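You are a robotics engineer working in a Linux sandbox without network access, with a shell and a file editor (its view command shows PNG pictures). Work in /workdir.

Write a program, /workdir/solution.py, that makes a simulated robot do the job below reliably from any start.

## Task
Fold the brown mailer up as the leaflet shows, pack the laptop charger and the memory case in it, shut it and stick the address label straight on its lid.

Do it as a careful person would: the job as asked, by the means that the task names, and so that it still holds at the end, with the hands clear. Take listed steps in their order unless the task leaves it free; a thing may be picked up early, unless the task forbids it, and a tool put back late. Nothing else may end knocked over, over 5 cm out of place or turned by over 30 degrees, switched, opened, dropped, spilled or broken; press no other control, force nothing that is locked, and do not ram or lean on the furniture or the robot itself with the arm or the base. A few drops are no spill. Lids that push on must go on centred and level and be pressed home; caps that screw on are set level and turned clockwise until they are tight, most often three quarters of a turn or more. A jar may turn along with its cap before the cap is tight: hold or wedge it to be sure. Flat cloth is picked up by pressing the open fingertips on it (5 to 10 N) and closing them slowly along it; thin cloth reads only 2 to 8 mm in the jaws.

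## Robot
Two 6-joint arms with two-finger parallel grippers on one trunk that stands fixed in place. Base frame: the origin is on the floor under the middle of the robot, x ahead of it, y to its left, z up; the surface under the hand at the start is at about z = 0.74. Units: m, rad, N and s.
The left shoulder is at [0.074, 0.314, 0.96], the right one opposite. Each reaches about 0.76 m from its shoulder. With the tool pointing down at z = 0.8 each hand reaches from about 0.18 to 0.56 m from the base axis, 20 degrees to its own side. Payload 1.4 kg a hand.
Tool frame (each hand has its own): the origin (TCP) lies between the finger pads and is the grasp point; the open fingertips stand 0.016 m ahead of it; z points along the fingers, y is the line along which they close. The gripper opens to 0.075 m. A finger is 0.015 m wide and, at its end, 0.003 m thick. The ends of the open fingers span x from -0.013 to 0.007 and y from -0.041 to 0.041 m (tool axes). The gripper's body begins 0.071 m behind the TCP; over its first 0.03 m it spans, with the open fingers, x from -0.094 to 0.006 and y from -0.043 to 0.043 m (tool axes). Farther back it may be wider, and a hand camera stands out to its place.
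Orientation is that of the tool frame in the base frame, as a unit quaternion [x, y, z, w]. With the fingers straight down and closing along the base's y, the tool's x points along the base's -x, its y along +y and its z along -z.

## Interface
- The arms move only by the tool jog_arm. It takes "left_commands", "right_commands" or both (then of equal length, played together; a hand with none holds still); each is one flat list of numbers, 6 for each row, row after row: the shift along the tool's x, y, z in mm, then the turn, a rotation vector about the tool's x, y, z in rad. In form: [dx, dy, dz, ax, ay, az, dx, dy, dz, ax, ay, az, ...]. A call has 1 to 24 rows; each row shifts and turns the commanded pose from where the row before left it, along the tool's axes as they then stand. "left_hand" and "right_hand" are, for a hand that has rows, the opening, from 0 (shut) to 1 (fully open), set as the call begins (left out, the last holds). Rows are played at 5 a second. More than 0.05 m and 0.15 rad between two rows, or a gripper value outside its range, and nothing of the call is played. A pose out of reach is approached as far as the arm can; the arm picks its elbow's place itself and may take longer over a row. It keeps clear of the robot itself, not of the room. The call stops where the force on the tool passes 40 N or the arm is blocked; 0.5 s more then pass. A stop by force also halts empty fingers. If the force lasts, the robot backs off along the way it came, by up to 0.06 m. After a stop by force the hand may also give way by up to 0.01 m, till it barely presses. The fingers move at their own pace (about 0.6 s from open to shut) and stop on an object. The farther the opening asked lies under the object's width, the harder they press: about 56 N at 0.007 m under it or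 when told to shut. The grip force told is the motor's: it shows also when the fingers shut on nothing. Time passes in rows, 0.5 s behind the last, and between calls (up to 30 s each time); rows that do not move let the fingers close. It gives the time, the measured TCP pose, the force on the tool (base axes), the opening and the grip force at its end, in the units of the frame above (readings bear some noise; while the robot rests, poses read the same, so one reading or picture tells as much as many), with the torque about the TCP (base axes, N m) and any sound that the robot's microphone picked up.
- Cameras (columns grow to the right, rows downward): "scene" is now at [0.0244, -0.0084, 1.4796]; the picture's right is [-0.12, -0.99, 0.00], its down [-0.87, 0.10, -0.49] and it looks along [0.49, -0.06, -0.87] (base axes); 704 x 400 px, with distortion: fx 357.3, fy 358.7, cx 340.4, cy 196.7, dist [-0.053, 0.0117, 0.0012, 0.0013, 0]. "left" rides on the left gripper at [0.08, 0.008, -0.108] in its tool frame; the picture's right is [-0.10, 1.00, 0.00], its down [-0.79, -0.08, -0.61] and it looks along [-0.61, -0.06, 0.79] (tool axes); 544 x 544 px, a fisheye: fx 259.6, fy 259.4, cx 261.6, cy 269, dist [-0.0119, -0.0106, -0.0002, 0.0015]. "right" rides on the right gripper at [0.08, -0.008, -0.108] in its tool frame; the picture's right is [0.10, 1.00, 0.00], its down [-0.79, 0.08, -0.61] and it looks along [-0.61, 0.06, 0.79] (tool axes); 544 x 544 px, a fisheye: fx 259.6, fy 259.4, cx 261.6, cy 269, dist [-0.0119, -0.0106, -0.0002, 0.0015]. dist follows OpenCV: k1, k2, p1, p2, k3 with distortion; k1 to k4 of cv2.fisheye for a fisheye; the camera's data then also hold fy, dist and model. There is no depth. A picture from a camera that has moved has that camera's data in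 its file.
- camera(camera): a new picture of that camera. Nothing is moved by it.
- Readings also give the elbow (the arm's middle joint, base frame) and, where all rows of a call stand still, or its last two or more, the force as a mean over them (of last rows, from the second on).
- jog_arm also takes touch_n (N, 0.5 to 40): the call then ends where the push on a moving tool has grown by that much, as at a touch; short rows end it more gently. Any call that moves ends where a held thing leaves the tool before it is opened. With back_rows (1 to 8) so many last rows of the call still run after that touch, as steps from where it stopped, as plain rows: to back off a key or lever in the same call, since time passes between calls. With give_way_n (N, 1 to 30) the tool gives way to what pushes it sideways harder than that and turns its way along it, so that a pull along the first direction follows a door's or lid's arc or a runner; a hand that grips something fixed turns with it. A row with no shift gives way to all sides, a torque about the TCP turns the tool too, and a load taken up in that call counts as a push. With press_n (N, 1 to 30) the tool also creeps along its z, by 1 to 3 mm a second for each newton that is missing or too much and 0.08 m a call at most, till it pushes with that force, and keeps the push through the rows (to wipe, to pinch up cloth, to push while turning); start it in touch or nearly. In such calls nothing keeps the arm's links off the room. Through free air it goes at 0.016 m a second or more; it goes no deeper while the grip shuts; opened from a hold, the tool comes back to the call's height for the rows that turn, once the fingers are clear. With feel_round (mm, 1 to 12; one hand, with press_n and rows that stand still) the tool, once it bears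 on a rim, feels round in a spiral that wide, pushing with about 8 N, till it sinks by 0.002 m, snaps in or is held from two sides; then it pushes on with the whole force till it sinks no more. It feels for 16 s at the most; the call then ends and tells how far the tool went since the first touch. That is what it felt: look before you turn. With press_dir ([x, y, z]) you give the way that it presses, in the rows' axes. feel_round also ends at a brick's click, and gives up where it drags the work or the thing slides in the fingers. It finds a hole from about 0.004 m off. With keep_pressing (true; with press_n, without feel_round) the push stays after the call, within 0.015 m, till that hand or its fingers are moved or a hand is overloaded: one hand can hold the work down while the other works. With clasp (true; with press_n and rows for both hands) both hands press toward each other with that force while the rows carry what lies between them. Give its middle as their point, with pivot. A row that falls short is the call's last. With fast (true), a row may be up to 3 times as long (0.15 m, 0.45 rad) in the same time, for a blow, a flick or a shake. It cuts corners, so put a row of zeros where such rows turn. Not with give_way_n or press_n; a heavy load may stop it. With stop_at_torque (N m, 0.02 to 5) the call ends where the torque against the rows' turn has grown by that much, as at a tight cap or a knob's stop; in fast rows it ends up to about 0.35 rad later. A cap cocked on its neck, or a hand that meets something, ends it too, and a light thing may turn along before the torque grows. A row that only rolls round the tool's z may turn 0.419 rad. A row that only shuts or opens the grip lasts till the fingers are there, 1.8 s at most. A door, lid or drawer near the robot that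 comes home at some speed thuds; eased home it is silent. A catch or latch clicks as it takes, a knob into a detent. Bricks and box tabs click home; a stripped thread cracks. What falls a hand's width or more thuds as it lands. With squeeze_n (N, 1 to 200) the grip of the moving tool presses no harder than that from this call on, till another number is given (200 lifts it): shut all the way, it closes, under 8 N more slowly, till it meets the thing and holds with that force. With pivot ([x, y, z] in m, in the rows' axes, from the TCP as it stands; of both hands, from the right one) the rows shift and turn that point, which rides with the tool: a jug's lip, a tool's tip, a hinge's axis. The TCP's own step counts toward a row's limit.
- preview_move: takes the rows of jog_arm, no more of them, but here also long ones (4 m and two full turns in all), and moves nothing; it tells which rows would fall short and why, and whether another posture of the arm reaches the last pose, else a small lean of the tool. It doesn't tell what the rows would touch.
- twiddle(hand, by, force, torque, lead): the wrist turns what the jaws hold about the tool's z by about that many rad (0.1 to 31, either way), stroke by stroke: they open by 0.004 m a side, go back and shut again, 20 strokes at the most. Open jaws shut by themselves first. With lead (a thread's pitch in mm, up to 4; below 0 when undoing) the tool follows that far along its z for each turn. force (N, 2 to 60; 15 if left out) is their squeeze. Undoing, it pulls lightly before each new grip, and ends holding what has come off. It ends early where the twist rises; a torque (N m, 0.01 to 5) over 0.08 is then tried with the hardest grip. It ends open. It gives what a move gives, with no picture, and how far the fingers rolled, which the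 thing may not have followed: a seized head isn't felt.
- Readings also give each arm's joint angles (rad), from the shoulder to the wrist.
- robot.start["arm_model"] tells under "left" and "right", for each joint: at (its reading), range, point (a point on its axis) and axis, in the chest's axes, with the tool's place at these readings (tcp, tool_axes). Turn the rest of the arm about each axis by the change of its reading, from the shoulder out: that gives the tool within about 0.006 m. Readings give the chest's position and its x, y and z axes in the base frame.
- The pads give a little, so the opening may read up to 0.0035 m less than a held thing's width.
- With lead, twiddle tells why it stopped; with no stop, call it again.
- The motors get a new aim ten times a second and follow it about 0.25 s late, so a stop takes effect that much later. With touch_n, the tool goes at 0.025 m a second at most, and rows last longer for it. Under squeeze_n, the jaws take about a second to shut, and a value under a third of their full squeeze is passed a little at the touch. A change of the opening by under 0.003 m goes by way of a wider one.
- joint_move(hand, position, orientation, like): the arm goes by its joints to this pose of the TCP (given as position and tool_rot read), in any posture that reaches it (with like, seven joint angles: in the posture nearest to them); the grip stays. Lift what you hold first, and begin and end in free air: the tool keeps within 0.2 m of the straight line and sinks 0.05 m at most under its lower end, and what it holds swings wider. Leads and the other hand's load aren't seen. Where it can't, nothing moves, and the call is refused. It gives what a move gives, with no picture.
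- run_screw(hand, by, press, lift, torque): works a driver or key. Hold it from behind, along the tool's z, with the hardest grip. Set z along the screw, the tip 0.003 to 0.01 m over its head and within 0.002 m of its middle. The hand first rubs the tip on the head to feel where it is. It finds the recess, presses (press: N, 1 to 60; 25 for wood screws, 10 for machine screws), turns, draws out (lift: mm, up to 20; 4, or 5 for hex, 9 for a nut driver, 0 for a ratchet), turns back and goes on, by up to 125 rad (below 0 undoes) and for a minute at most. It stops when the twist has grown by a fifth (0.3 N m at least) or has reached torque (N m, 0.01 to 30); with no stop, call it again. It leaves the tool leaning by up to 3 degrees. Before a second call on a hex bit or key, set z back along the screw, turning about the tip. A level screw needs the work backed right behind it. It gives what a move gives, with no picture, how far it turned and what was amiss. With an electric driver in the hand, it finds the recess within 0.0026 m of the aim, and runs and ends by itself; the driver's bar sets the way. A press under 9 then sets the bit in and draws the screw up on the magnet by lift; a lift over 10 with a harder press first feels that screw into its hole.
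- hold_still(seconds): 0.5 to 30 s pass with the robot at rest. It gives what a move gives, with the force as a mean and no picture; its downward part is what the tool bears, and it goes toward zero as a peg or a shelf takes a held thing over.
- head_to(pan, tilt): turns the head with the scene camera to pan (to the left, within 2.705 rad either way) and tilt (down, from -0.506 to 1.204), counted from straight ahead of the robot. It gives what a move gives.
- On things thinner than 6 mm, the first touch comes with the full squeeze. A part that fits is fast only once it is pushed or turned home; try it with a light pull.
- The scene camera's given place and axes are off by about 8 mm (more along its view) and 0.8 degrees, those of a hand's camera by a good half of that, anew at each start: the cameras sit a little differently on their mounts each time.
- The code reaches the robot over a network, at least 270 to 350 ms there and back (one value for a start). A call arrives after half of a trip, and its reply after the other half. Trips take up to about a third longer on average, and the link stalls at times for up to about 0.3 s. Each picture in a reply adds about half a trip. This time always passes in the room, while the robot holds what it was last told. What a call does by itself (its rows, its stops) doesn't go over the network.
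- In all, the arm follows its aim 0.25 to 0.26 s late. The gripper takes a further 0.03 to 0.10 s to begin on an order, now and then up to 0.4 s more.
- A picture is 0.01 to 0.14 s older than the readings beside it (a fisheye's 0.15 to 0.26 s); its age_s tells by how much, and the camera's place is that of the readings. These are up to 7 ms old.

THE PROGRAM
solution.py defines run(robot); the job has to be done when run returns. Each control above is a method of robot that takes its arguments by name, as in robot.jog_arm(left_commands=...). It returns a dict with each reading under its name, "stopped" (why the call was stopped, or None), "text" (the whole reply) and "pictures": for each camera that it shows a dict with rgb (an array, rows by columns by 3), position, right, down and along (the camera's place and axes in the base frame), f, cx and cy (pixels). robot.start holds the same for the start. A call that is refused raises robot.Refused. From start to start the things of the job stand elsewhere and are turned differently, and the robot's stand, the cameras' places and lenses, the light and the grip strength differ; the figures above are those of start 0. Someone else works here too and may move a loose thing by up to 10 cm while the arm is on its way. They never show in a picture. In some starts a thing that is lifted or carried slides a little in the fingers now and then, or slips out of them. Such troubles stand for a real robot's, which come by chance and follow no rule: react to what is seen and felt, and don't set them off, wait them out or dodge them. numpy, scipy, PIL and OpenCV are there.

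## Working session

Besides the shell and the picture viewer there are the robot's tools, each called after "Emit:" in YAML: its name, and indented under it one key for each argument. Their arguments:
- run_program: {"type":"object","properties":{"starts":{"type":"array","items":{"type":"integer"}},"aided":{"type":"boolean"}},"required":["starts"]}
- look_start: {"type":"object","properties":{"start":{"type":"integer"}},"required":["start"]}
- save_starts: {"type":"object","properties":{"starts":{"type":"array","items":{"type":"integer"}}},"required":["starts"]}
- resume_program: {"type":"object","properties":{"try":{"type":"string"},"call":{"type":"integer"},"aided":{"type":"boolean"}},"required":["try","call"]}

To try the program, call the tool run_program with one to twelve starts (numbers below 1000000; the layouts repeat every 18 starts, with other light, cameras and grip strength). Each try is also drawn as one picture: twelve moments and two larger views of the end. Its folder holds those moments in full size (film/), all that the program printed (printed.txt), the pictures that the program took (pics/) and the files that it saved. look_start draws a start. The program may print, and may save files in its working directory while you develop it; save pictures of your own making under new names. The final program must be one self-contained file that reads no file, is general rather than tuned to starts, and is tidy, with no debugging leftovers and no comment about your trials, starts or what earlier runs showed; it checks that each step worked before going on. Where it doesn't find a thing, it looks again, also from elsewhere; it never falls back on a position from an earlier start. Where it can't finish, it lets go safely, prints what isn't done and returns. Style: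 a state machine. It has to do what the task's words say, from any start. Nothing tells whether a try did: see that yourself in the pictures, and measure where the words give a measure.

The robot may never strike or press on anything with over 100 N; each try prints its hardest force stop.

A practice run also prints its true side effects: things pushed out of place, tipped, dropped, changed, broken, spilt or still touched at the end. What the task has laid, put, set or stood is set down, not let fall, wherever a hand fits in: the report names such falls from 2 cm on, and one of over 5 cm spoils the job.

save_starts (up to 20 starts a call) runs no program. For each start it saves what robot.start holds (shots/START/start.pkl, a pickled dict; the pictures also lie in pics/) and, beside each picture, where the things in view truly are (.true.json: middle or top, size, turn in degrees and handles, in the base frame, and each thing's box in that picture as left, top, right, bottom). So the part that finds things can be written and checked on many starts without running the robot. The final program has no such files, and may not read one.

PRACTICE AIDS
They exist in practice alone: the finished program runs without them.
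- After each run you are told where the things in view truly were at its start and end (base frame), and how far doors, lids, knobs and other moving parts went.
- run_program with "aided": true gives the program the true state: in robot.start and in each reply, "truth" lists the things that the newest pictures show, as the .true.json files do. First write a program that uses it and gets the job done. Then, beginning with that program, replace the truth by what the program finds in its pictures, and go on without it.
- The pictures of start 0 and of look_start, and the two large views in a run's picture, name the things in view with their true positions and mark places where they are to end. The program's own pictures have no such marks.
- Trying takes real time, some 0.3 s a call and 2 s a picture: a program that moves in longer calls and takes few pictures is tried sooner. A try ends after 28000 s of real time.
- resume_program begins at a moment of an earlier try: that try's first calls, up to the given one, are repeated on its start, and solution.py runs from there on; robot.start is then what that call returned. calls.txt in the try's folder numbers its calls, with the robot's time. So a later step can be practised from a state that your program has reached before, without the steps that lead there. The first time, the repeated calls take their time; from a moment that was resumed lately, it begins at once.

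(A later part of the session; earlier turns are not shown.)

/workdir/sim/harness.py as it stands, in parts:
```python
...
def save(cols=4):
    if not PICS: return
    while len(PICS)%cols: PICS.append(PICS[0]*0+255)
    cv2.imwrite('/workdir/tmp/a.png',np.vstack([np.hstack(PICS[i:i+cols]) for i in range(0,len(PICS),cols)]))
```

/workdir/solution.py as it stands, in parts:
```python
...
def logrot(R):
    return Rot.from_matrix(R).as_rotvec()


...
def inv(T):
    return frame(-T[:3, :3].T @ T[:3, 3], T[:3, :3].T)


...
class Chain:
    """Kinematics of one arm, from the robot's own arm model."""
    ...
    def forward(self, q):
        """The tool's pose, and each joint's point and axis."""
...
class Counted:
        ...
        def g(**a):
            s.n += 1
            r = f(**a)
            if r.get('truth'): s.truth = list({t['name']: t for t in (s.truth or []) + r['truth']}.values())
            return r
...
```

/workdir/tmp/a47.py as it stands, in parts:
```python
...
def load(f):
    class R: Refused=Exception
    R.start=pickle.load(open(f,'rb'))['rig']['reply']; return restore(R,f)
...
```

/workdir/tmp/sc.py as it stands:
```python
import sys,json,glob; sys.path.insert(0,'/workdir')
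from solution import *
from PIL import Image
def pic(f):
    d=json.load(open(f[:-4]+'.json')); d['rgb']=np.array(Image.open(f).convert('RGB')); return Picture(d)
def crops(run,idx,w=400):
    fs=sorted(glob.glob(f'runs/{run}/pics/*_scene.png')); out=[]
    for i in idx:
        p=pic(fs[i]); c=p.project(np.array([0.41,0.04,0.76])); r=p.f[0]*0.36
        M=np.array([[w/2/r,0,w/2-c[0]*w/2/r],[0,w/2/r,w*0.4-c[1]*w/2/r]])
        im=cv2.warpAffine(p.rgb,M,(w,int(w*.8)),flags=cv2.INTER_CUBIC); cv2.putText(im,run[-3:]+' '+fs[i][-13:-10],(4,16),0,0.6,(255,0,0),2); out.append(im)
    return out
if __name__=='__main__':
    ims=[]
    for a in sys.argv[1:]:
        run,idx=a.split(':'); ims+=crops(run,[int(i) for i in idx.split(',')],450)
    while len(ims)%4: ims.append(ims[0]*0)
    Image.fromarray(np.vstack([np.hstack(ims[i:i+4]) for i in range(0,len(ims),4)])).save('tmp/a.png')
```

```bash
cd /workdir; sed -n '/MARK nick_front1/,$p' runs/079_start193/out.txt | cut -c1-170 | head -90
```

```text
MARK nick_front1 108 t 212.8 05:45:48
#111 dragged l(132,22,3)F(-1,-4,9)w0 r(134,28,3)F(-1,-4,9)w0 li=16 lw=17 ri=16 |360,18,-89
#112 dragged l(133,35,3)F(-2,-5,8)w0 r(132,35,3)F(-1,-4,9)w0 li=16 lw=17 ri=16 |370,20,-90
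#113 dragged l(133,35,3)F(-2,-2,9)w0 r(132,35,3)F(-0,-3,8)w0 li=16 lw=17 ri=16 |370,20,-90
#116 look q0.95 |370,20,-90 err0,1,0.0 lw=17 li=19/16 ri=11/16
#118 down [  51.7 -132.9    0.4] l(52,-96,1)F(-2,-1,20)w74 li=16 lw=17 ri=16 |370,20,-90
#119 felt 16.0 [  52.1 -124.7   -0.3] l(52,-92,0)F(-1,-4,21)w65 li=16 lw=17 ri=16 |370,20,-90
#120 roll 0.1 l(52,-79,18)F(-1,-1,17)w48 F=15 li=16 lw=17 ri=16 |370,20,-90
#122 nicked l(54,-97,114)F(-0,1,-2)w74 F=15 li=16 lw=17 ri=16 |369,20,-90
resync left [2.4 1.7 0.7]
#124 look q0.96 |369,20,-90 err-1,0,-0.2 F=15 lw=16 li=17/16 ri=14/16
MARK nick_front2 124 t 251.3 05:47:01
#126 down [  49.9 -133.9   -0.4] l(50,-97,0)F(0,-4,21)w74 F=15 li=16 lw=17 ri=16 |369,20,-90
#127 felt 15.4 [  49.7 -122.3   -0.6] l(50,-92,0)F(-3,-2,20)w62 F=15 li=16 lw=17 ri=16 |368,20,-90
#128 roll 16.4 l(50,-83,22)F(-4,3,17)w57 F=59 li=16 lw=17 ri=16 |367,20,-91
#130 nicked l(49,-97,112)F(-1,1,-1)w74 F=27 li=16 lw=17 ri=16 |367,20,-91
resync left [-0.9 -1.8  2.8]
#132 look q0.96 |367,22,-91 err-2,-0,0.3 F=26 lw=17 li=19/16 ri=14/16
MARK nick_front3 132 t 270.9 05:47:38
MARK back_wall1 132 t 270.9 05:47:38
#137 hold r(39,-38,-1)F(2,-2,28)w0 F=27 li=16 lw=17 ri=16 |368,21,-91
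#138 beside l(163,192,9)F(-1,-3,1)w0 F=27 li=16 lw=17 ri=16 |368,21,-91
#139 under l(85,199,25)F(4,4,-5)w0 B=5 F=27 L=2 li=16 lw=50 ri=16 |371,18,-93
#140 lift l(78,109,104)F(-2,-6,2)w0 B=68 F=27 L=7 li=16 lw=24 ri=16 |371,18,-93
#141 slide l(77,82,67)F(5,5,1)w0 B=83 F=27 L=2 li=16 lw=24 ri=16 |371,17,-94
#142 over l(81,26,46)F(11,4,14)w0 r(42,-37,-1)F(1,-1,27)w0 B=137 F=27 L=-18 lbe=-4 li=16 lw=22 ri=16 |371,17,-94
#143 dwelt l(80,24,43)F(8,2,13)w0 B=140 F=27 L=-22 lbe=-11 li=16 lw=22 ri=16 |371,16,-94
#144 eased l(75,95,51)F(-0,-8,2)w0 B=70 F=27 L=-8 li=16 lw=22 ri=16 |371,16,-94
#147 back done l(230,-41,173)F(1,1,-0)w0 B=70 F=27 L=-8 li=16 lw=22 ri=16 |371,16,-94
#149 look q0.96 |371,16,-94 err-0,-0,0.3 F=26 B=69 L=-5 lw=23 li=16/16 ri=15/16
MARK back_wall2 149 t 333.1 05:49:58
MARK front_wall1 149 t 333.1 05:49:58
resync left [-2.4 -1.  -2. ]
#154 hold r(5,10,-0)F(6,0,26)w0 B=70 F=27 L=-8 li=16 lw=22 ri=16 |373,18,-94
#156 before [  78.5 -110.8   20.4] l(80,-73,24)F(-2,-3,1)w75 B=70 F=32 L=-8 li=16 lw=22 ri=16 |373,18,-94
#157 upright [ 79.7 -78.5  51.4] l(81,-41,52)F(0,-7,-0)w75 B=70 F=72 L=-8 li=16 lw=22 ri=16 |373,18,-94
#159 over l(86,-3,31)F(0,-6,9)w54 r(5,10,-1)F(5,0,25)w0 B=70 F=136 L=-8 lfe=-4 li=16 lw=22 rfe=-4 ri=16 |373,18,-94
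#160 dwelt l(87,-3,30)F(0,-3,6)w54 B=70 F=137 L=-8 lfe=-5 li=16 lw=22 rfe=-5 ri=16 |374,19,-94
#162 front done l(232,-43,169)F(-1,-1,-1)w54 B=70 F=82 L=-8 li=16 lw=22 ri=16 |374,19,-94
#164 look q0.96 |374,19,-94 err-0,0,0.0 F=80 B=69 L=-6 lw=25 li=16/16 ri=13/16
MARK front_wall2 164 t 393.6 05:52:13
MARK ears1 164 t 393.6 05:52:13
resync left [ 2.  -1.9 -1. ]
resync right [-1.5  1.3  2. ]
#168 hold r(17,5,1)F(3,-2,26)w0 B=70 F=82 L=-8 li=16 lw=22 ri=16 |375,20,-94
#169 behind l(139,88,19)F(1,0,1)w0 B=70 F=82 L=-8 li=16 lw=22 ri=16 |375,20,-94
#170 back ear l(60,48,24)F(1,-2,2)w0 B=68 F=82 L=-8 lbe=156 li=16 lw=22 ri=16 |375,20,-94
#172 ahead l(142,-86,17)F(1,0,2)w0 B=68 F=82 L=-8 lbe=84 li=16 lw=22 ri=16 |375,20,-94
#173 front ear l(57,-39,21)F(-0,1,0)w0 B=68 F=78 L=-8 lbe=84 lfe=155 li=16 lw=22 ri=16 |375,20,-94
#174 ears done l(151,-17,99)F(-1,-0,-2)w0 B=68 F=77 L=-8 lbe=84 lfe=84 li=16 lw=22 ri=16 |375,20,-94
#176 front up l(81,-71,42)F(-0,-3,-0)w0 B=68 F=92 L=-8 lbe=84 lfe=84 li=16 lw=22 ri=16 |375,20,-94
#180 back up l(76,73,45)F(-0,4,-2)w0 B=84 F=82 L=-9 lbe=84 lfe=83 li=16 lw=22 ri=16 |375,21,-94
#181 straight l(191,102,109)F(1,5,0)w0 B=80 F=82 L=-9 lbe=84 lfe=83 li=16 lw=22 ri=16 |375,21,-94
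#184 look q0.96 |375,21,-94 err-0,0,-0.2 F=81 B=78 L=-8 lfe=86/83 lbe=85 lw=29/22 li=19/16 ri=14/16
MARK ears2 184 t 453.6 05:54:20
MARK side_wall1 184 t 453.6 05:54:20
#188 hold r(18,6,1)F(2,-3,23)w0 B=80 F=82 L=-9 lbe=84 lfe=83 li=16 lw=22 ri=16 |377,22,-94
#190 under l(223,26,3)F(4,-3,1)w0 B=80 F=82 L=-9 lbe=84 lfe=83 li=17 lw=22 ri=16 |377,22,-94
#191 arc l(180,26,78)F(1,-0,-2)w0 B=80 F=82 L=-9 lbe=84 lfe=83 li=34 lo=27 lt=9 lw=22 ri=16 |377,22,-94
#204 shut [ 96.  -37.7  80.8] l(96,28,24)F(1,-3,1)w10 B=81 F=81 L=-9 lbe=90 lfe=90 li=123 lo=90 lt=53 lw=22 ri=16 |377,22,-94
#206 press 10 [ 96.1 -37.7  72.8] 9.5 4.8 l(97,29,17)F(2,-3,11)w10 B=82 F=82 L=-9 lbe=90 lfe=90 li=120 lo=90 lt=59 lw=22 ri=16 |378,23,-94
#207 press 16 [ 96.2 -37.9  72.3] 9.2 3.5 l(97,29,16)F(1,-2,17)w9 B=82 F=82 L=-9 lbe=90 lfe=90 li=119 lo=90 lt=60 lw=22 ri=16 |378,23,-94
#208 press 22 [ 95.8 -38.   71.2] 9.2 2.5 l(97,29,15)F(2,-4,23)w9 B=83 F=83 L=-9 lbe=90 lfe=90 li=116 lo=90 lt=64 lw=22 ri=16 |378,23,-94
#209 press 28 [ 96.8 -39.3  68.4] 9.5 3.6 l(98,27,12)F(2,-4,29)w10 B=83 F=83 L=-9 lbe=90 lfe=90 li=111 lo=90 lt=69 lw=22 ri=16 |378,23,-94
#210 press 33 [ 97.1 -40.1  66.1] 9.5 4.2 l(99,26,10)F(2,-4,30)w10 B=83 F=83 L=-9 lbe=90 lfe=90 li=105 lo=90 lt=75 lw=22 ri=16 |378,23,-94
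#211 press 37 [ 97.6 -41.   64.7] 9.5 4.3 l(99,26,9)F(3,-5,33)w10 B=84 F=84 L=-9 lbe=90 lfe=90 li=98 lo=90 lt=82 lw=22 ri=16 |378,23,-94 heard: click, click
#214 side done l(111,-10,119)F(-2,4,-0)w34 B=84 F=84 L=-9 lbe=90 lfe=90 li=97 lo=90 lt=82 lw=22 ri=16 |378,23,-94
resync right [ 3.1  0.2 -7.4]
#217 look q0.97 |378,22,-94 err0,-0,-0.2 F=82 B=83 L=-9 lfe=95/90 lbe=85 lw=25/22 lo=88/90 lt=84/82 li=78 ri=14/16
MARK ears3 217 t 519.9 05:56:50
```

```bash
cd /workdir; ls runs/077_start193/pics/*_scene.png | xargs -n1 basename | tr '\n' ' '; ls runs/077_start187/pics/*_scene.png | xargs -n1 basename | tr '\n' ' '; python3 tmp/sc.py 077_start193:13,14,15,16,17,18,19,20 077_start187:15,16,17,18,19,20,21,22
```

```text
000_scene.png 003_scene.png 004_scene.png 006_scene.png 017_scene.png 058_scene.png 060_scene.png 077_scene.png 094_scene.png 103_scene.png 112_scene.png 121_scene.png 130_scene.png 139_scene.png 148_scene.png 157_scene.png 176_scene.png 185_scene.png 204_scene.png 221_scene.png 243_scene.png 281_scene.png 291_scene.png 319_scene.png 350_scene.png 360_scene.png 389_scene.png 399_scene.png 421_scene.png 431_scene.png 452_scene.png 473_scene.png 494_scene.png 000_scene.png 003_scene.png 004_scene.png 006_scene.png 017_scene.png 027_scene.png 068_scene.png 070_scene.png 087_scene.png 102_scene.png 112_scene.png 121_scene.png 130_scene.png 139_scene.png 148_scene.png 157_scene.png 166_scene.png 175_scene.png 184_scene.png 193_scene.png 212_scene.png 221_scene.png 229_scene.png 248_scene.png 264_scene.png 285_scene.png 313_scene.png 323_scene.png 362_scene.png 372_scene.png 404_scene.png 414_scene.png 452_scene.png 462_scene.png 493_scene.png 503_scene.png 541_scene.png 551_scene.png 588_scene.png 598_scene.png 629_scene.png 
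```

View /workdir/tmp/a.png

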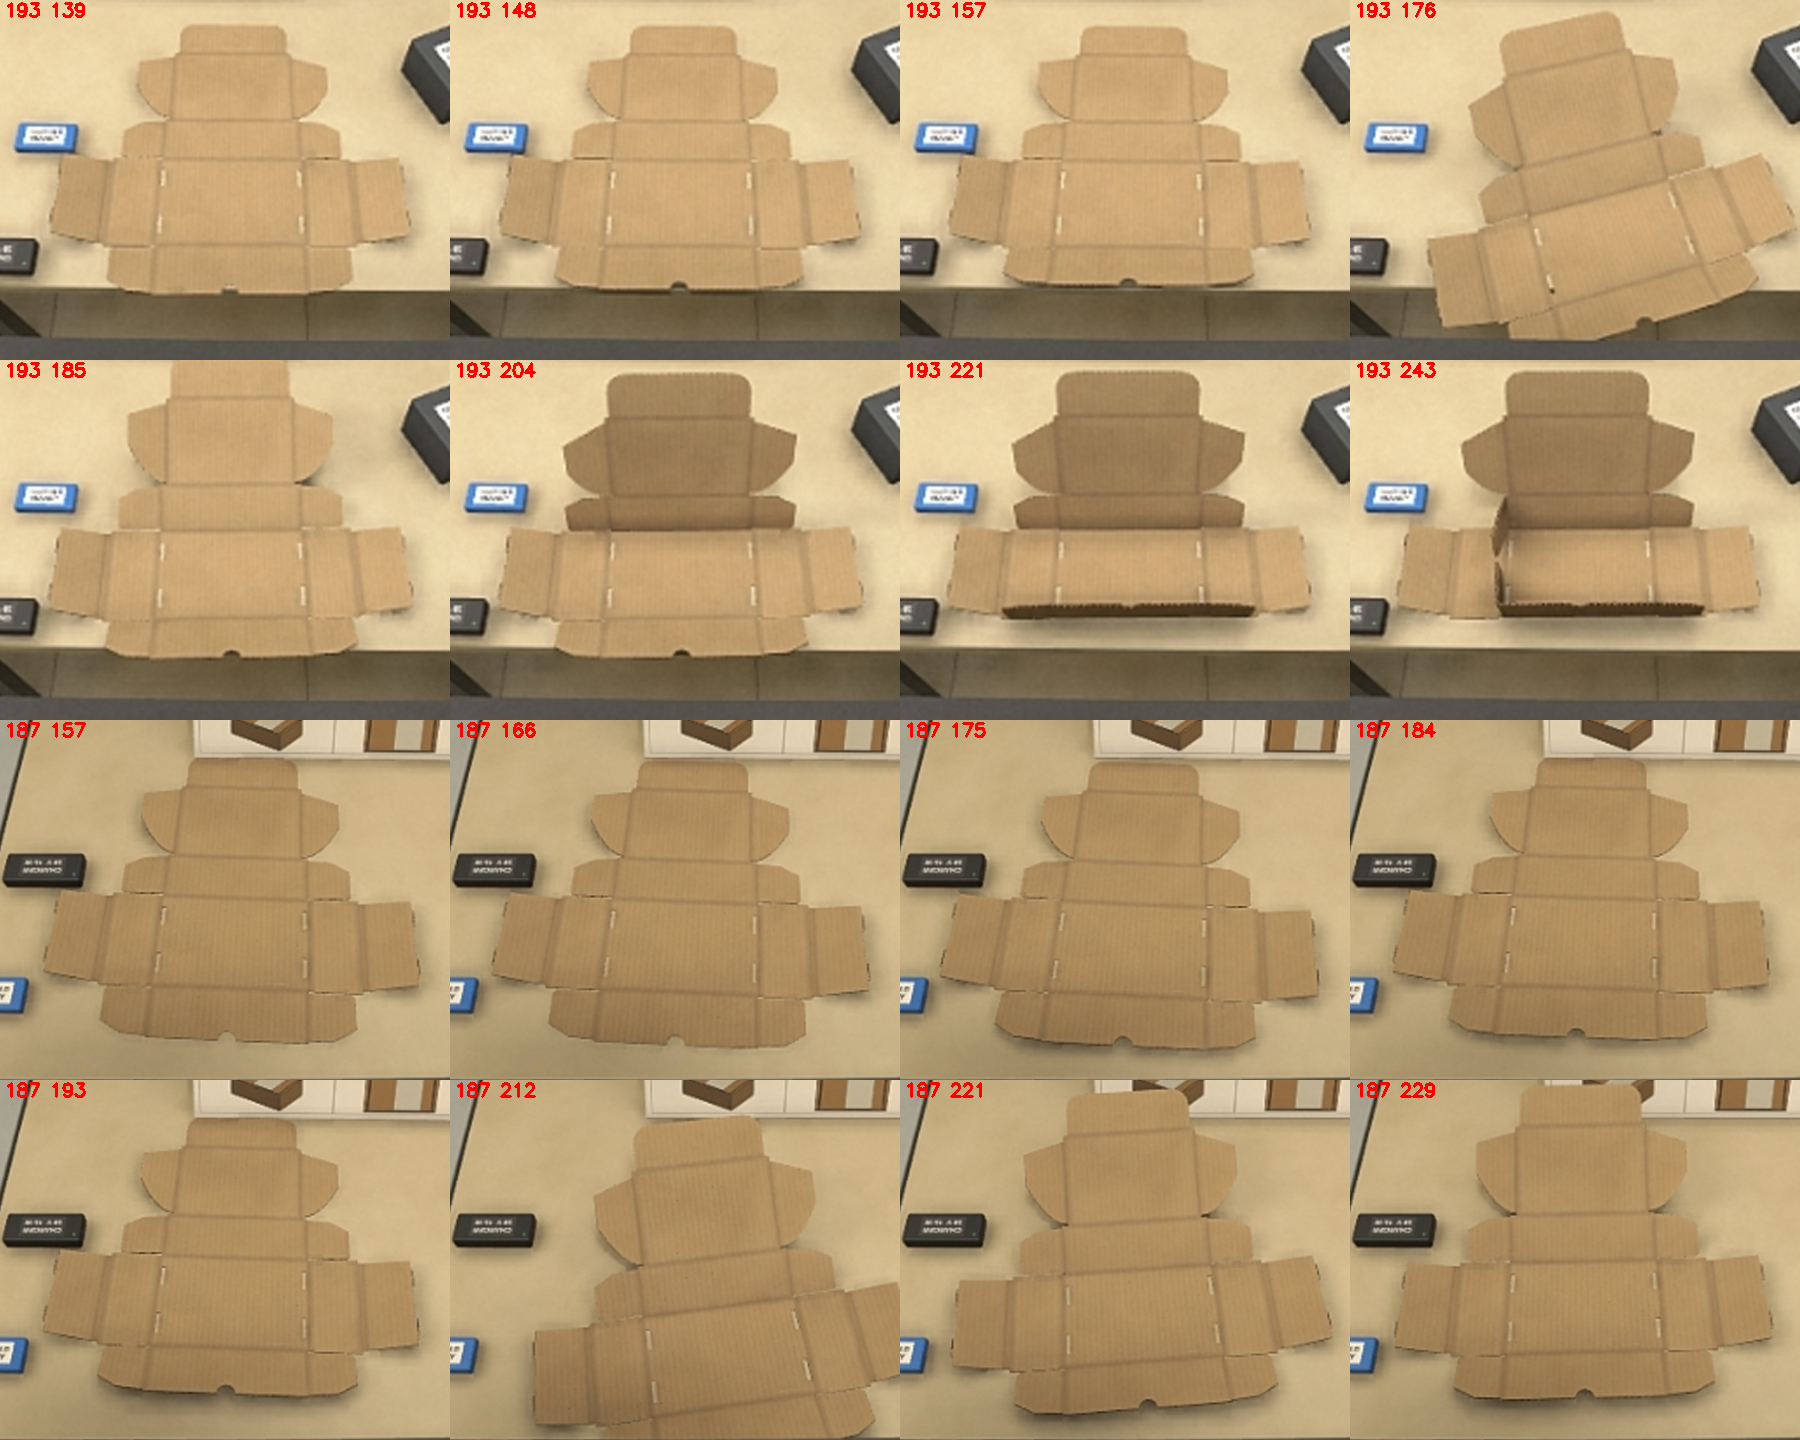

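```bash
cd /workdir; cat > tmp/dur.py <<'E'
import sys
def d(run,a,b):
    L=[l.split() for l in open(f'runs/{run}/calls.txt')]; t={int(l[0]):(float(l[1]),l[3]) for l in L}
    print(run,' '.join(f"{i}:{t[i][0]-t[i-1][0]:.1f}{'' if t[i][1]=='jog_arm' else t[i][1][0]}" for i in range(a,b+1) if i in t))
for a in sys.argv[1:]:
    r,x,y=a.split(':'); d(r,int(x),int(y))
E
python3 tmp/dur.py 077_start193:133:176 079_start193:133:150 077_start193:210:246 079_start193:185:217; grep MARK runs/079_start187/out.txt | tail -9; cat runs/077_start187/calls.txt | awk '$2>330 && $2<345 || $2>612 && $2<625'; diff <(sed -n '/^class Rig/,/^def facing/p' tmp/final1.py) <(sed -n '/^class Rig/,/^def facing/p' dev/rig.py);  diff <(sed -n '/^def bear_down/,/^def press_home/p' tmp/final1.py) <(sed -n '/^def bear_down/,/^def press_home/p' dev/fold.py | grep -v show)
```

```text
077_start193 133:3.9 134:4.1 135:2.2 136:2.1 137:1.4 138:1.5 139:3.2 140:3.2 141:2.0 142:2.4 143:20.9h 144:2.6 145:4.7 146:1.9 147:2.4 148:3.3 149:0.4c 150:9.3 151:2.6 152:3.2 153:1.2 154:1.3 155:1.9 156:4.1 157:0.3c 158:3.7 159:4.1 160:2.3 161:2.1 162:1.4 163:1.5 164:3.4 165:3.1 166:1.7 167:2.5 168:20.8h 169:2.9 170:4.7 171:2.3 172:2.4 173:3.3 174:0.3c 175:5.6 176:2.4
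079_start193 133:4.0 134:4.3 135:2.3 136:2.0 137:1.6 138:1.5 139:3.0 140:3.2 141:1.7 142:2.4 143:20.9h 144:2.6 145:4.8 146:2.3 147:2.2 148:3.1 149:0.4c 150:5.9
077_start193 210:4.6 211:3.0 212:2.3 213:1.5 214:4.2 215:1.2 216:2.1 217:1.5 218:1.1 219:1.2 220:1.1 221:1.0 222:1.3 223:1.8 224:1.2 225:1.3 226:1.2 227:1.1 228:1.6 229:1.9 230:2.9 231:2.5 232:2.4 233:2.5 234:2.4 235:2.5 236:2.2 237:2.3 238:2.2 239:1.3 240:1.1 241:1.2 242:2.2 243:2.1 244:3.7 245:0.3c 246:8.2
079_start193 185:5.3 186:3.0 187:2.3 188:1.6 189:3.9 190:1.2 191:2.1 192:1.5 193:1.8 194:1.2 195:1.1 196:1.1 197:1.2 198:1.3 199:1.2 200:1.3 201:1.3 202:1.0 203:1.3 204:1.9 205:1.6 206:4.2 207:2.5 208:2.5 209:2.4 210:2.5 211:2.4 212:1.5 213:1.3 214:2.0 215:2.7 216:3.7 217:0.3c
MARK nick_front3 147 t 302.9 05:48:45
MARK back_wall1 147 t 302.9 05:48:45
MARK back_wall2 164 t 363.7 05:51:04
MARK front_wall1 164 t 363.7 05:51:04
MARK front_wall2 179 t 423.6 05:53:08
MARK ears1 179 t 423.6 05:53:08
MARK ears2 199 t 481.4 05:55:06
MARK side_wall1 199 t 481.4 05:55:06
MARK ears3 232 t 544.0 05:57:31
157 330.7 s jog_arm
158 332.5 s jog_arm
159 333.9 s jog_arm
160 335.5 s jog_arm
161 337.5 s jog_arm
162 341.8 s jog_arm
163 342.1 s camera
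245 614.0 s jog_arm
246 616.6 s jog_arm
247 620.2 s jog_arm
248 620.5 s camera
64a65
>                     if miss > 0.003 and i == n: say('MISS', h, k, round(miss * 1000), q * 57.3)
```

```bash
cd /workdir; python3 - <<'E'
from PIL import Image
import glob,numpy as np
print(sorted(glob.glob('runs/077_start187/film/*')))
fs=['runs/077_start193/film/05_347s.png','runs/077_start193/film/08_631s.png','runs/077_start193/film/09_813s.png']+sorted(glob.glob('runs/077_start187/film/*'))[5:8]
ims=[Image.open(f).convert('RGB') for f in fs]; print([i.size for i in ims])
w=660; ims=[np.array(i.resize((w,int(w*i.size[1]/i.size[0])))) for i in ims]
Image.fromarray(np.vstack([np.hstack(ims[:3]),np.hstack(ims[3:])])).save('tmp/a.png')
E
```

```text
['runs/077_start187/film/00_0s.png', 'runs/077_start187/film/01_62s.png', 'runs/077_start187/film/02_156s.png', 'runs/077_start187/film/03_260s.png', 'runs/077_start187/film/04_403s.png', 'runs/077_start187/film/05_504s.png', 'runs/077_start187/film/06_731s.png', 'runs/077_start187/film/07_929s.png', 'runs/077_start187/film/08_1070s.png', 'runs/077_start187/film/09_1183s.png', 'runs/077_start187/film/10_1321s.png', 'runs/077_start187/film/11_1415s.png']
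[(640, 400), (640, 400), (640, 400), (640, 400), (640, 400), (640, 400)]
```

View /workdir/tmp/a.png

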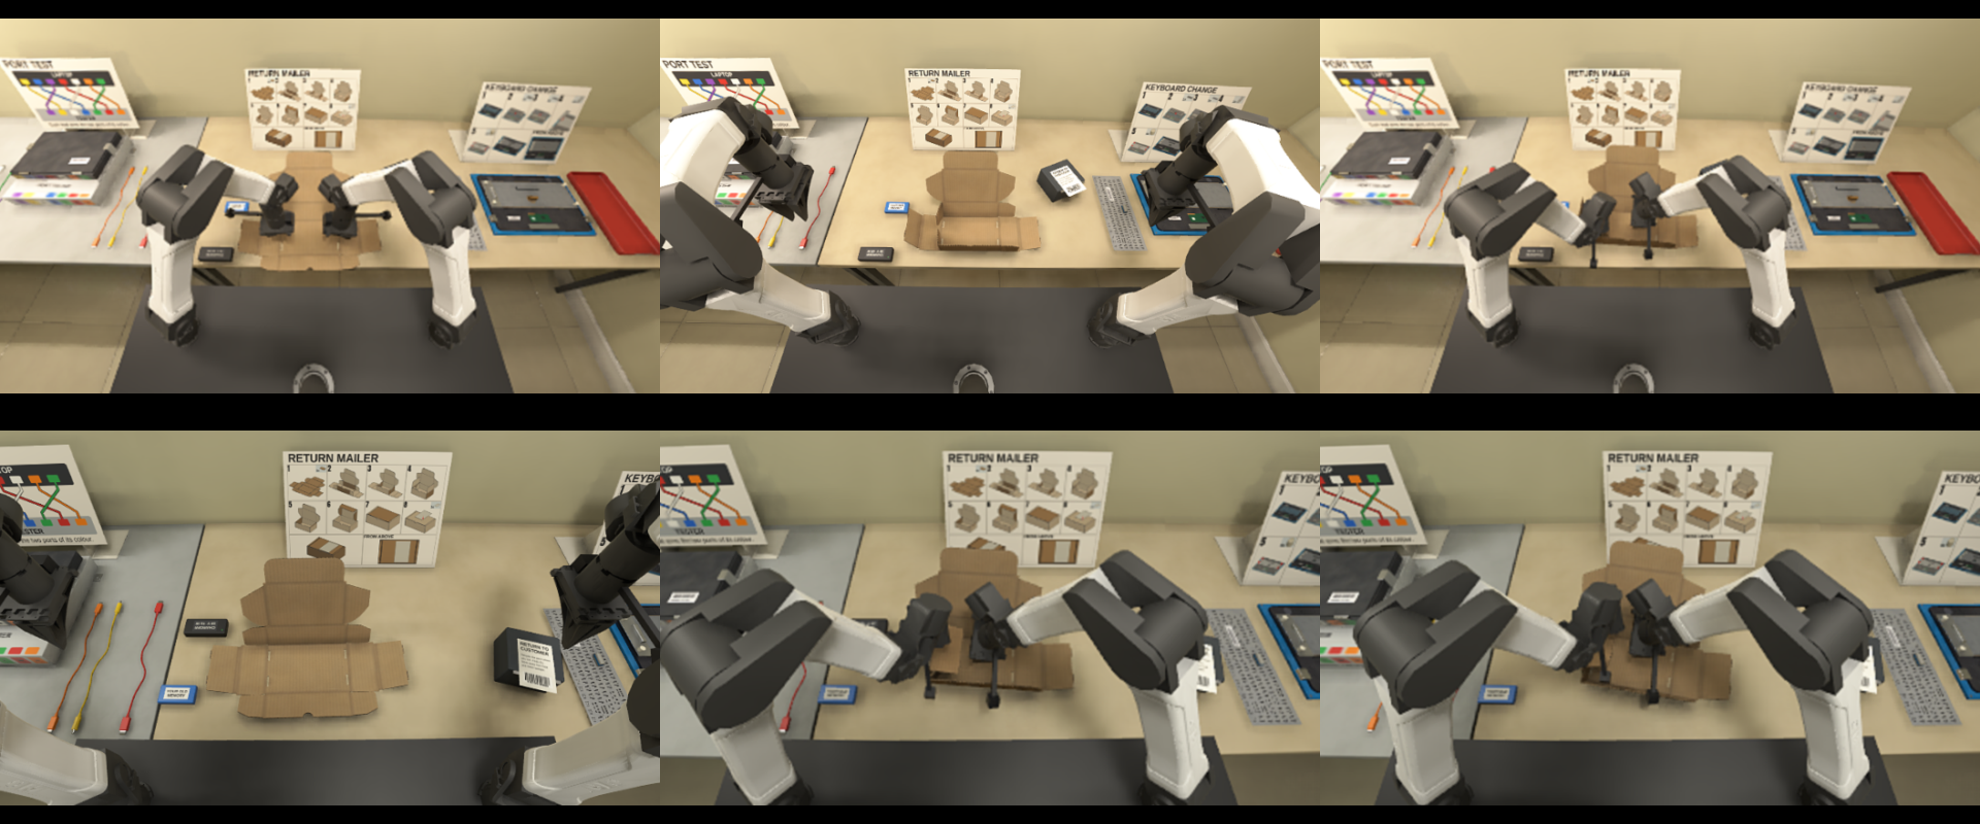

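```bash
cd /workdir; python3 tmp/sc.py 077_start193:20,21,22,23,24,25,26,27 077_start187:25,26,27,28,29,30,31,32; python3 tmp/dur.py 077_start187:163:180 079_start187:147:164 077_start187:248:276 079_start187:199:232; grep -h -E "WIDE|VANTAGE|close .* \(np.float64\([1-9][0-9]" runs/07[0-6]_*/out.txt | cut -c1-150 | head -30; grep -l -E "WIDE" runs/0[67]*_*/out.txt
```

```text
077_start187 163:0.3c 164:4.2 165:4.0 166:2.3 167:2.0 168:1.4 169:1.4 170:3.0 171:3.1 172:1.8 173:2.5 174:20.8h 175:2.6 176:4.6 177:1.8 178:2.4 179:3.0 180:0.3c
079_start187 147:0.2c 148:4.1 149:4.0 150:2.2 151:2.0 152:1.4 153:1.5 154:3.0 155:3.0 156:1.6 157:2.4 158:20.8h 159:2.5 160:4.7 161:2.2 162:2.2 163:3.0 164:0.2c
077_start187 248:0.3c 249:4.9 250:3.0 251:2.2 252:1.4 253:4.1 254:1.2 255:2.0 256:1.5 257:1.5 258:1.2 259:0.9 260:1.0 261:1.2 262:1.2 263:1.2 264:1.2 265:1.2 266:1.5 267:1.5 268:1.4 269:2.8 270:1.0 271:1.2 272:2.2 273:2.0 274:3.6 275:0.3c 276:8.5
079_start187 199:0.3c 200:5.1 201:3.0 202:2.2 203:1.4 204:3.8 205:1.2 206:2.0 207:1.5 208:1.0 209:1.2 210:1.0 211:1.0 212:1.1 213:1.2 214:1.2 215:1.7 216:1.2 217:1.0 218:1.0 219:1.4 220:2.8 221:2.3 222:1.6 223:3.5 224:2.4 225:2.3 226:2.4 227:1.6 228:1.2 229:2.0 230:2.4 231:3.6 232:0.3c
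close address label -0.6766072670919766 (np.float64(24.00000000000002), np.float64(1.2791110071546838e-15))
WIDE 0.647333817974484
close address label 0.09603639930184195 (np.float64(60.00000000000003), np.float64(6.000000000000011))
close address label -0.13335658448076967 (np.float64(59.99999999999997), np.float64(6.999999999999999))
close laptop charger 0.5319450896529397 (np.float64(19.000000000000018), np.float64(2.3999999999999995))
close laptop charger 0.5282158045157253 (np.float64(20.000000000000018), np.float64(3.0000000000000004))
close laptop charger 0.5713262391752997 (np.float64(16.99999999999996), np.float64(1.0000000000000002))
close laptop charger 0.5425919891257734 (np.float64(17.39999999999997), np.float64(3.000000000000001))
close laptop charger 0.5472638709877172 (np.float64(17.400000000000027), np.float64(1.9999999999999996))
close laptop charger 0.5216770802940539 (np.float64(19.399999999999974), np.float64(3.0000000000000004))
close laptop charger 0.5698081506429756 (np.float64(15.99999999999996), np.float64(0.9999999999999997))
close laptop charger 0.5567239108776793 (np.float64(16.000000000000014), np.float64(3.0000000000000004))
close laptop charger 0.5577105333437543 (np.float64(16.39999999999997), np.float64(2.8000000000000007))
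close laptop charger 0.5797713932842077 (np.float64(14.79999999999998), np.float64(3.0000000000000013))
close address label -0.23035730682801303 (np.float64(60.0), np.float64(14.0))
close address label 0.5599392188032204 (np.float64(12.9999999999999), np.float64(2.9999999999999996))
close address label -0.10163319418977414 (np.float64(59.99999999999994), np.float64(14.0))
close address label 0.29325455607376083 (np.float64(61.79999999999997), np.float64(21.0))
WIDE 0.7921251872052733
WIDE 0.7673963817126097
close address label 0.20201752322239386 (np.float64(63.99999999999994), np.float64(12.000000000000014))
WIDE 0.65166263488411
close address label -0.008638195308119025 (np.float64(60.00000000000006), np.float64(40.00000000000001))
close address label -0.6706949593095408 (np.float64(64.0), np.float64(10.0))
close address label 0.39192465909024743 (np.float64(60.0), np.float64(6.0))
close address label 0.43208023270197277 (np.float64(60.0), np.float64(9.0))
close address label 0.24653858147573246 (np.float64(62.99999999999997), np.float64(19.00000000000001))
close address label 0.18711214016783642 (np.float64(64.0), np.float64(16.000000000000004))
close address label -0.7368590696778728 (np.float64(64.0), np.float64(11.6))
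close address label -0.6612026402309643 (np.float64(63.99999999999994), np.float64(11.600000000000003))
runs/070_start2/out.txt
runs/073_start14/out.txt
runs/075_start33/out.txt
```

View /workdir/tmp/a.png

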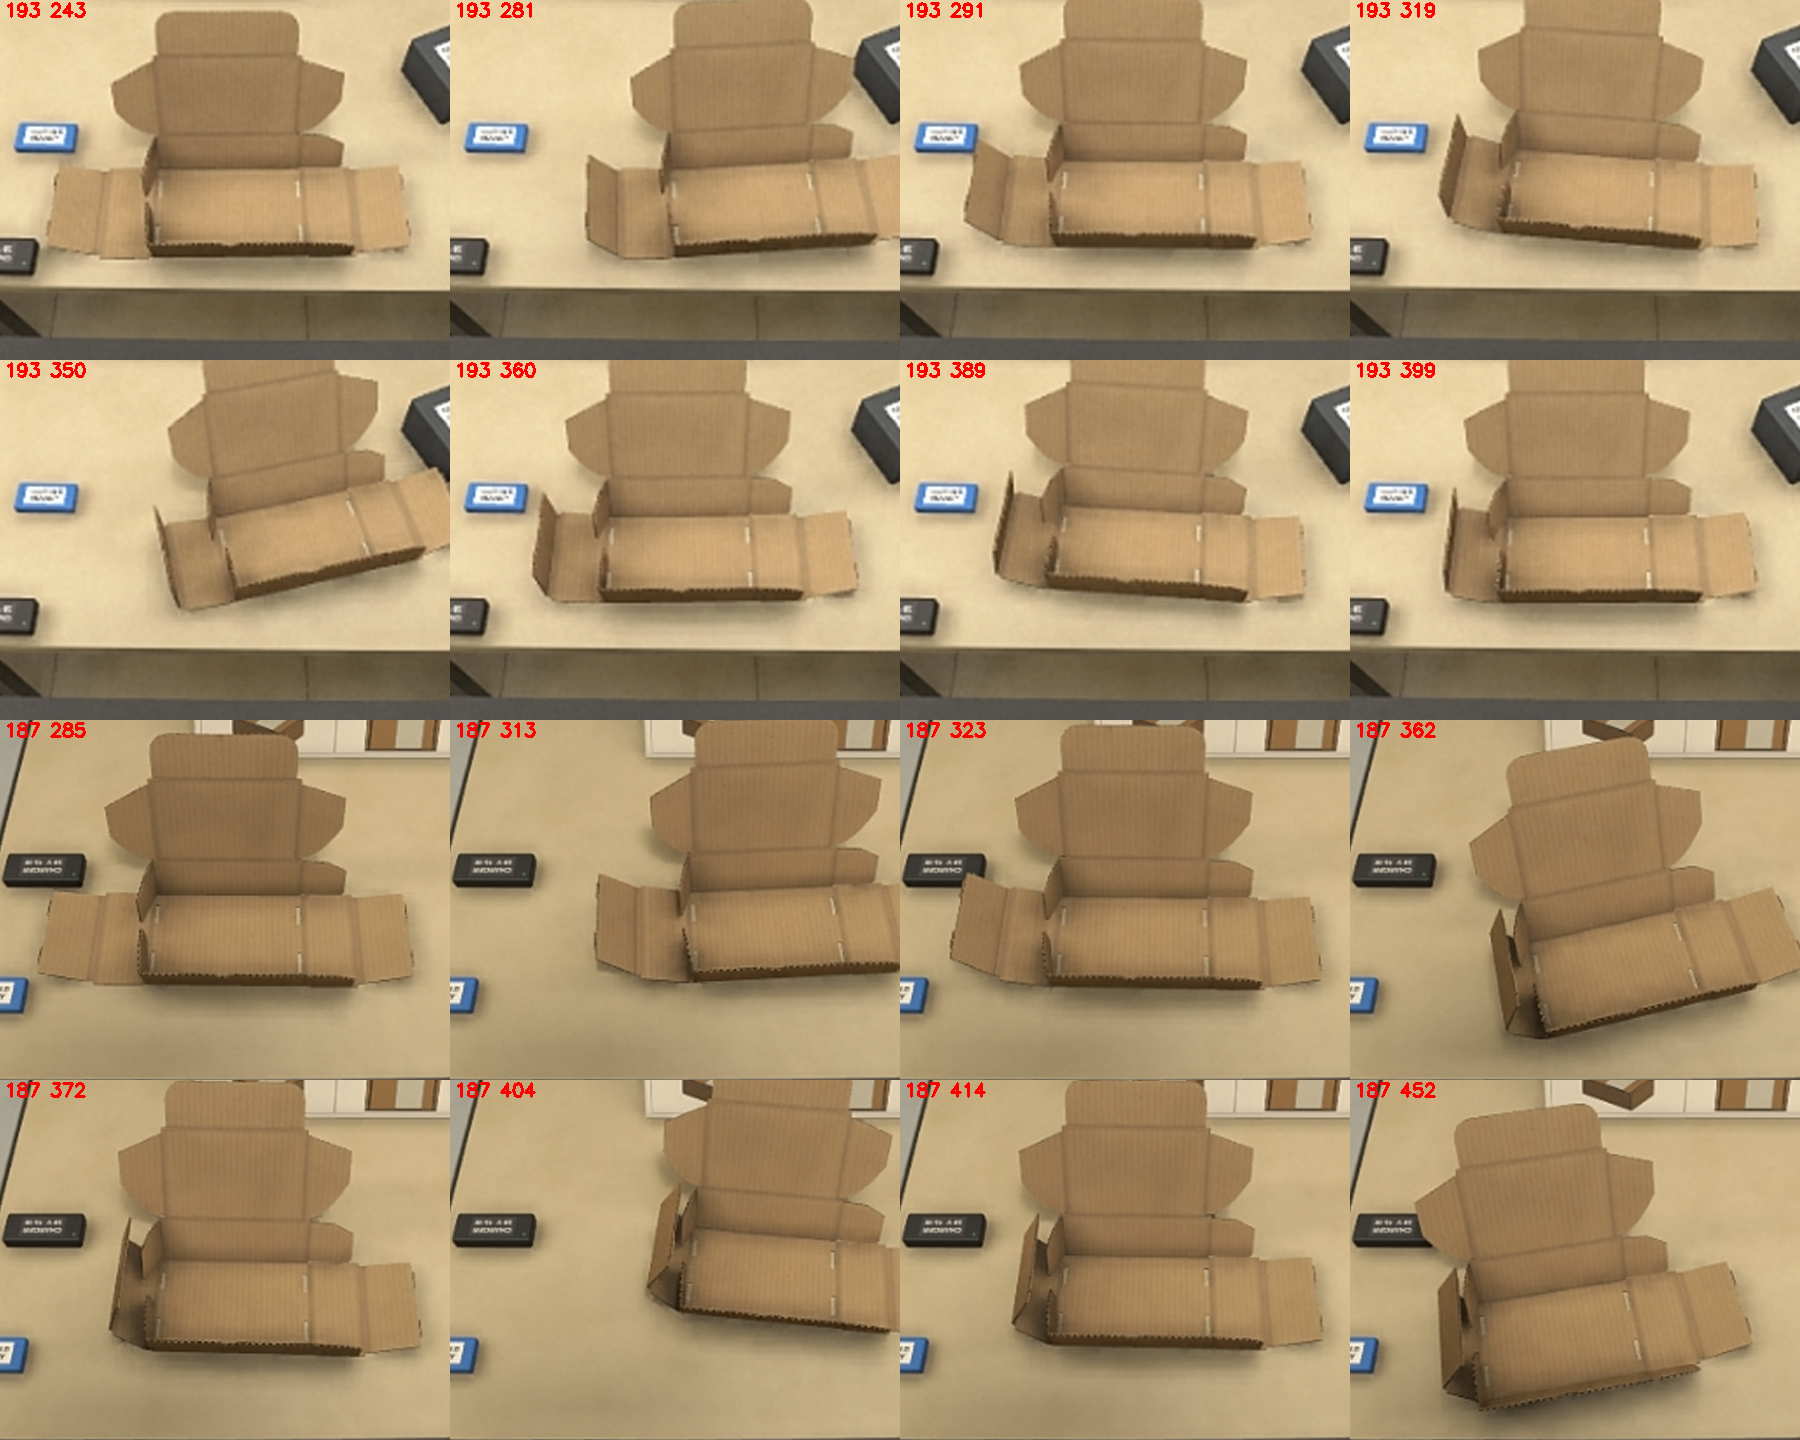

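```bash
cd /workdir; python3 - <<'E'
import glob,pickle,sys,numpy as np
for run in sorted(glob.glob('runs/077_*'))+sorted(glob.glob('runs/079_*')):
    L=[l.split() for l in open(f'{run}/calls.txt')]; t={int(l[0]):(float(l[1]),l[3]) for l in L}
    for i in t:
        if t[i][1]=='hold_still' and 20<t[i][0]-t[i-1][0]<22 and t[i][0]<520:
            print(run[5:],i,' '.join(f"{t[j][0]-t[j-1][0]:.1f}" for j in range(i-8,i+6)))
sys.path.insert(0,'.')
from solution import *
for n in (193,187):
    d=pickle.load(open(f'runs/079_start{n}/log.pkl','rb')); c=Chain.__new__(Chain); c.__dict__.update(d['state']['chains']['right'])
    for e in d['defl']:
        if e['h']=='right':
            a,b=c.forward(e['path'][-1]+e['lead'])[0],c.forward(e['q'])[0]; g=inv(b)@a
            if np.linalg.norm(g[:3,3])>0.05: print(n,e['n'],round(1000*np.linalg.norm(g[:3,3])),round(np.linalg.norm(logrot(g[:3,:3])),2),e['F'])
E
grep -h -o -E "(stopped|Stopped|STOP)[^|]{0,120}" runs/07[0-6]_*/out.txt | cut -c1-110 | sort | uniq -c | sort -rn | head
```

```text
077_start180 147 2.3 2.0 1.5 1.4 3.1 3.0 1.7 2.5 20.8 2.7 4.6 2.3 2.5 3.1
077_start181 134 2.3 2.0 1.4 1.5 3.0 3.1 1.7 2.4 20.9 2.6 4.7 2.2 2.3 3.1
077_start184 152 2.4 2.0 1.5 1.5 3.1 3.1 1.6 2.5 20.9 3.1 4.7 2.2 2.3 3.3
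077_start185 150 2.3 2.1 1.5 1.5 3.2 3.1 1.7 2.5 20.9 3.0 4.8 2.2 2.4 3.2
077_start187 174 2.3 2.0 1.4 1.4 3.0 3.1 1.8 2.5 20.8 2.6 4.6 1.8 2.4 3.0
077_start187 207 2.2 2.0 1.4 1.4 3.0 3.0 1.6 2.4 20.7 2.8 4.8 2.1 2.4 3.1
077_start189 173 2.3 2.0 1.4 1.5 3.0 3.1 1.6 2.5 20.8 2.7 4.7 2.3 2.2 3.1
077_start191 157 2.4 2.1 1.6 1.6 3.1 3.2 1.9 2.6 20.9 2.8 4.7 2.3 2.3 3.2
077_start192 141 2.3 2.1 1.6 1.4 3.1 3.1 1.7 2.5 20.9 2.7 4.9 2.3 2.3 3.3
077_start193 143 2.2 2.1 1.4 1.5 3.2 3.2 2.0 2.4 20.9 2.6 4.7 1.9 2.4 3.3
077_start193 168 2.3 2.1 1.4 1.5 3.4 3.1 1.7 2.5 20.8 2.9 4.7 2.3 2.4 3.3
077_start196 174 2.4 2.2 1.5 1.6 3.2 3.1 1.8 2.5 20.9 2.7 4.7 2.3 2.4 3.1
077_start197 151 2.3 2.0 1.7 1.4 3.1 3.0 1.7 2.5 20.9 2.8 4.7 2.3 2.4 3.1
079_start187 158 2.2 2.0 1.4 1.5 3.0 3.0 1.6 2.4 20.8 2.5 4.7 2.2 2.2 3.0
079_start193 143 2.3 2.0 1.6 1.5 3.0 3.2 1.7 2.4 20.9 2.6 4.8 2.3 2.2 3.1
193 9 66 0.22 [4.3 1.5 9.3]
193 10 76 0.26 [5.3 4.6 8. ]
193 11 79 0.27 [5.1 3.2 9.5]
193 96 61 0.13 [ 4.9  1.2 18.6]
193 137 92 0.28 [-2.5 -1.7 27.7]
193 154 112 0.32 [-0.3 -6.  25.7]
193 168 99 0.29 [-2.1 -3.  26.1]
193 188 99 0.28 [-3.2 -2.  23. ]
193 206 99 0.28 [-2.4 -2.8 25.5]
187 111 61 0.13 [ 4.2  0.2 18.3]
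187 152 88 0.27 [ 0.1 -0.8 24.5]
187 169 108 0.3 [-1.2 -6.4 25.8]
187 183 93 0.27 [-3.3 -5.6 24.1]
187 203 94 0.26 [-2.9 -4.5 25.4]
187 223 93 0.27 [-3.9 -3.7 26.1]
      3 stopped in row 2 (right hand): the force on the tool passed 
      2 stopped in row 3 (right hand): the force on the tool passed 
      1 stopped in row 9 (right hand): the force on the tool passed its limit at 40 N (the readings are from after the
      1 stopped in row 8 (right hand): the force on the tool passed 
      1 stopped in row 7 (right hand): the arm was blocked (hand on 
      1 stopped in row 6 (left hand): the force on the tool passed its limit at 40 N (the readings are from after the 
      1 stopped in row 5 (right hand): the force on the tool passed its limit at 40 N (the readings are from after the
      1 stopped in row 5 (left hand): the held thing left the tool; the commanded pose is now the measured one
      1 stopped in row 5 (left hand): the force on the tool passed its limit at 40 N (the readings are from after the 
      1 stopped in row 4 (right hand): the force on the tool passed 
```

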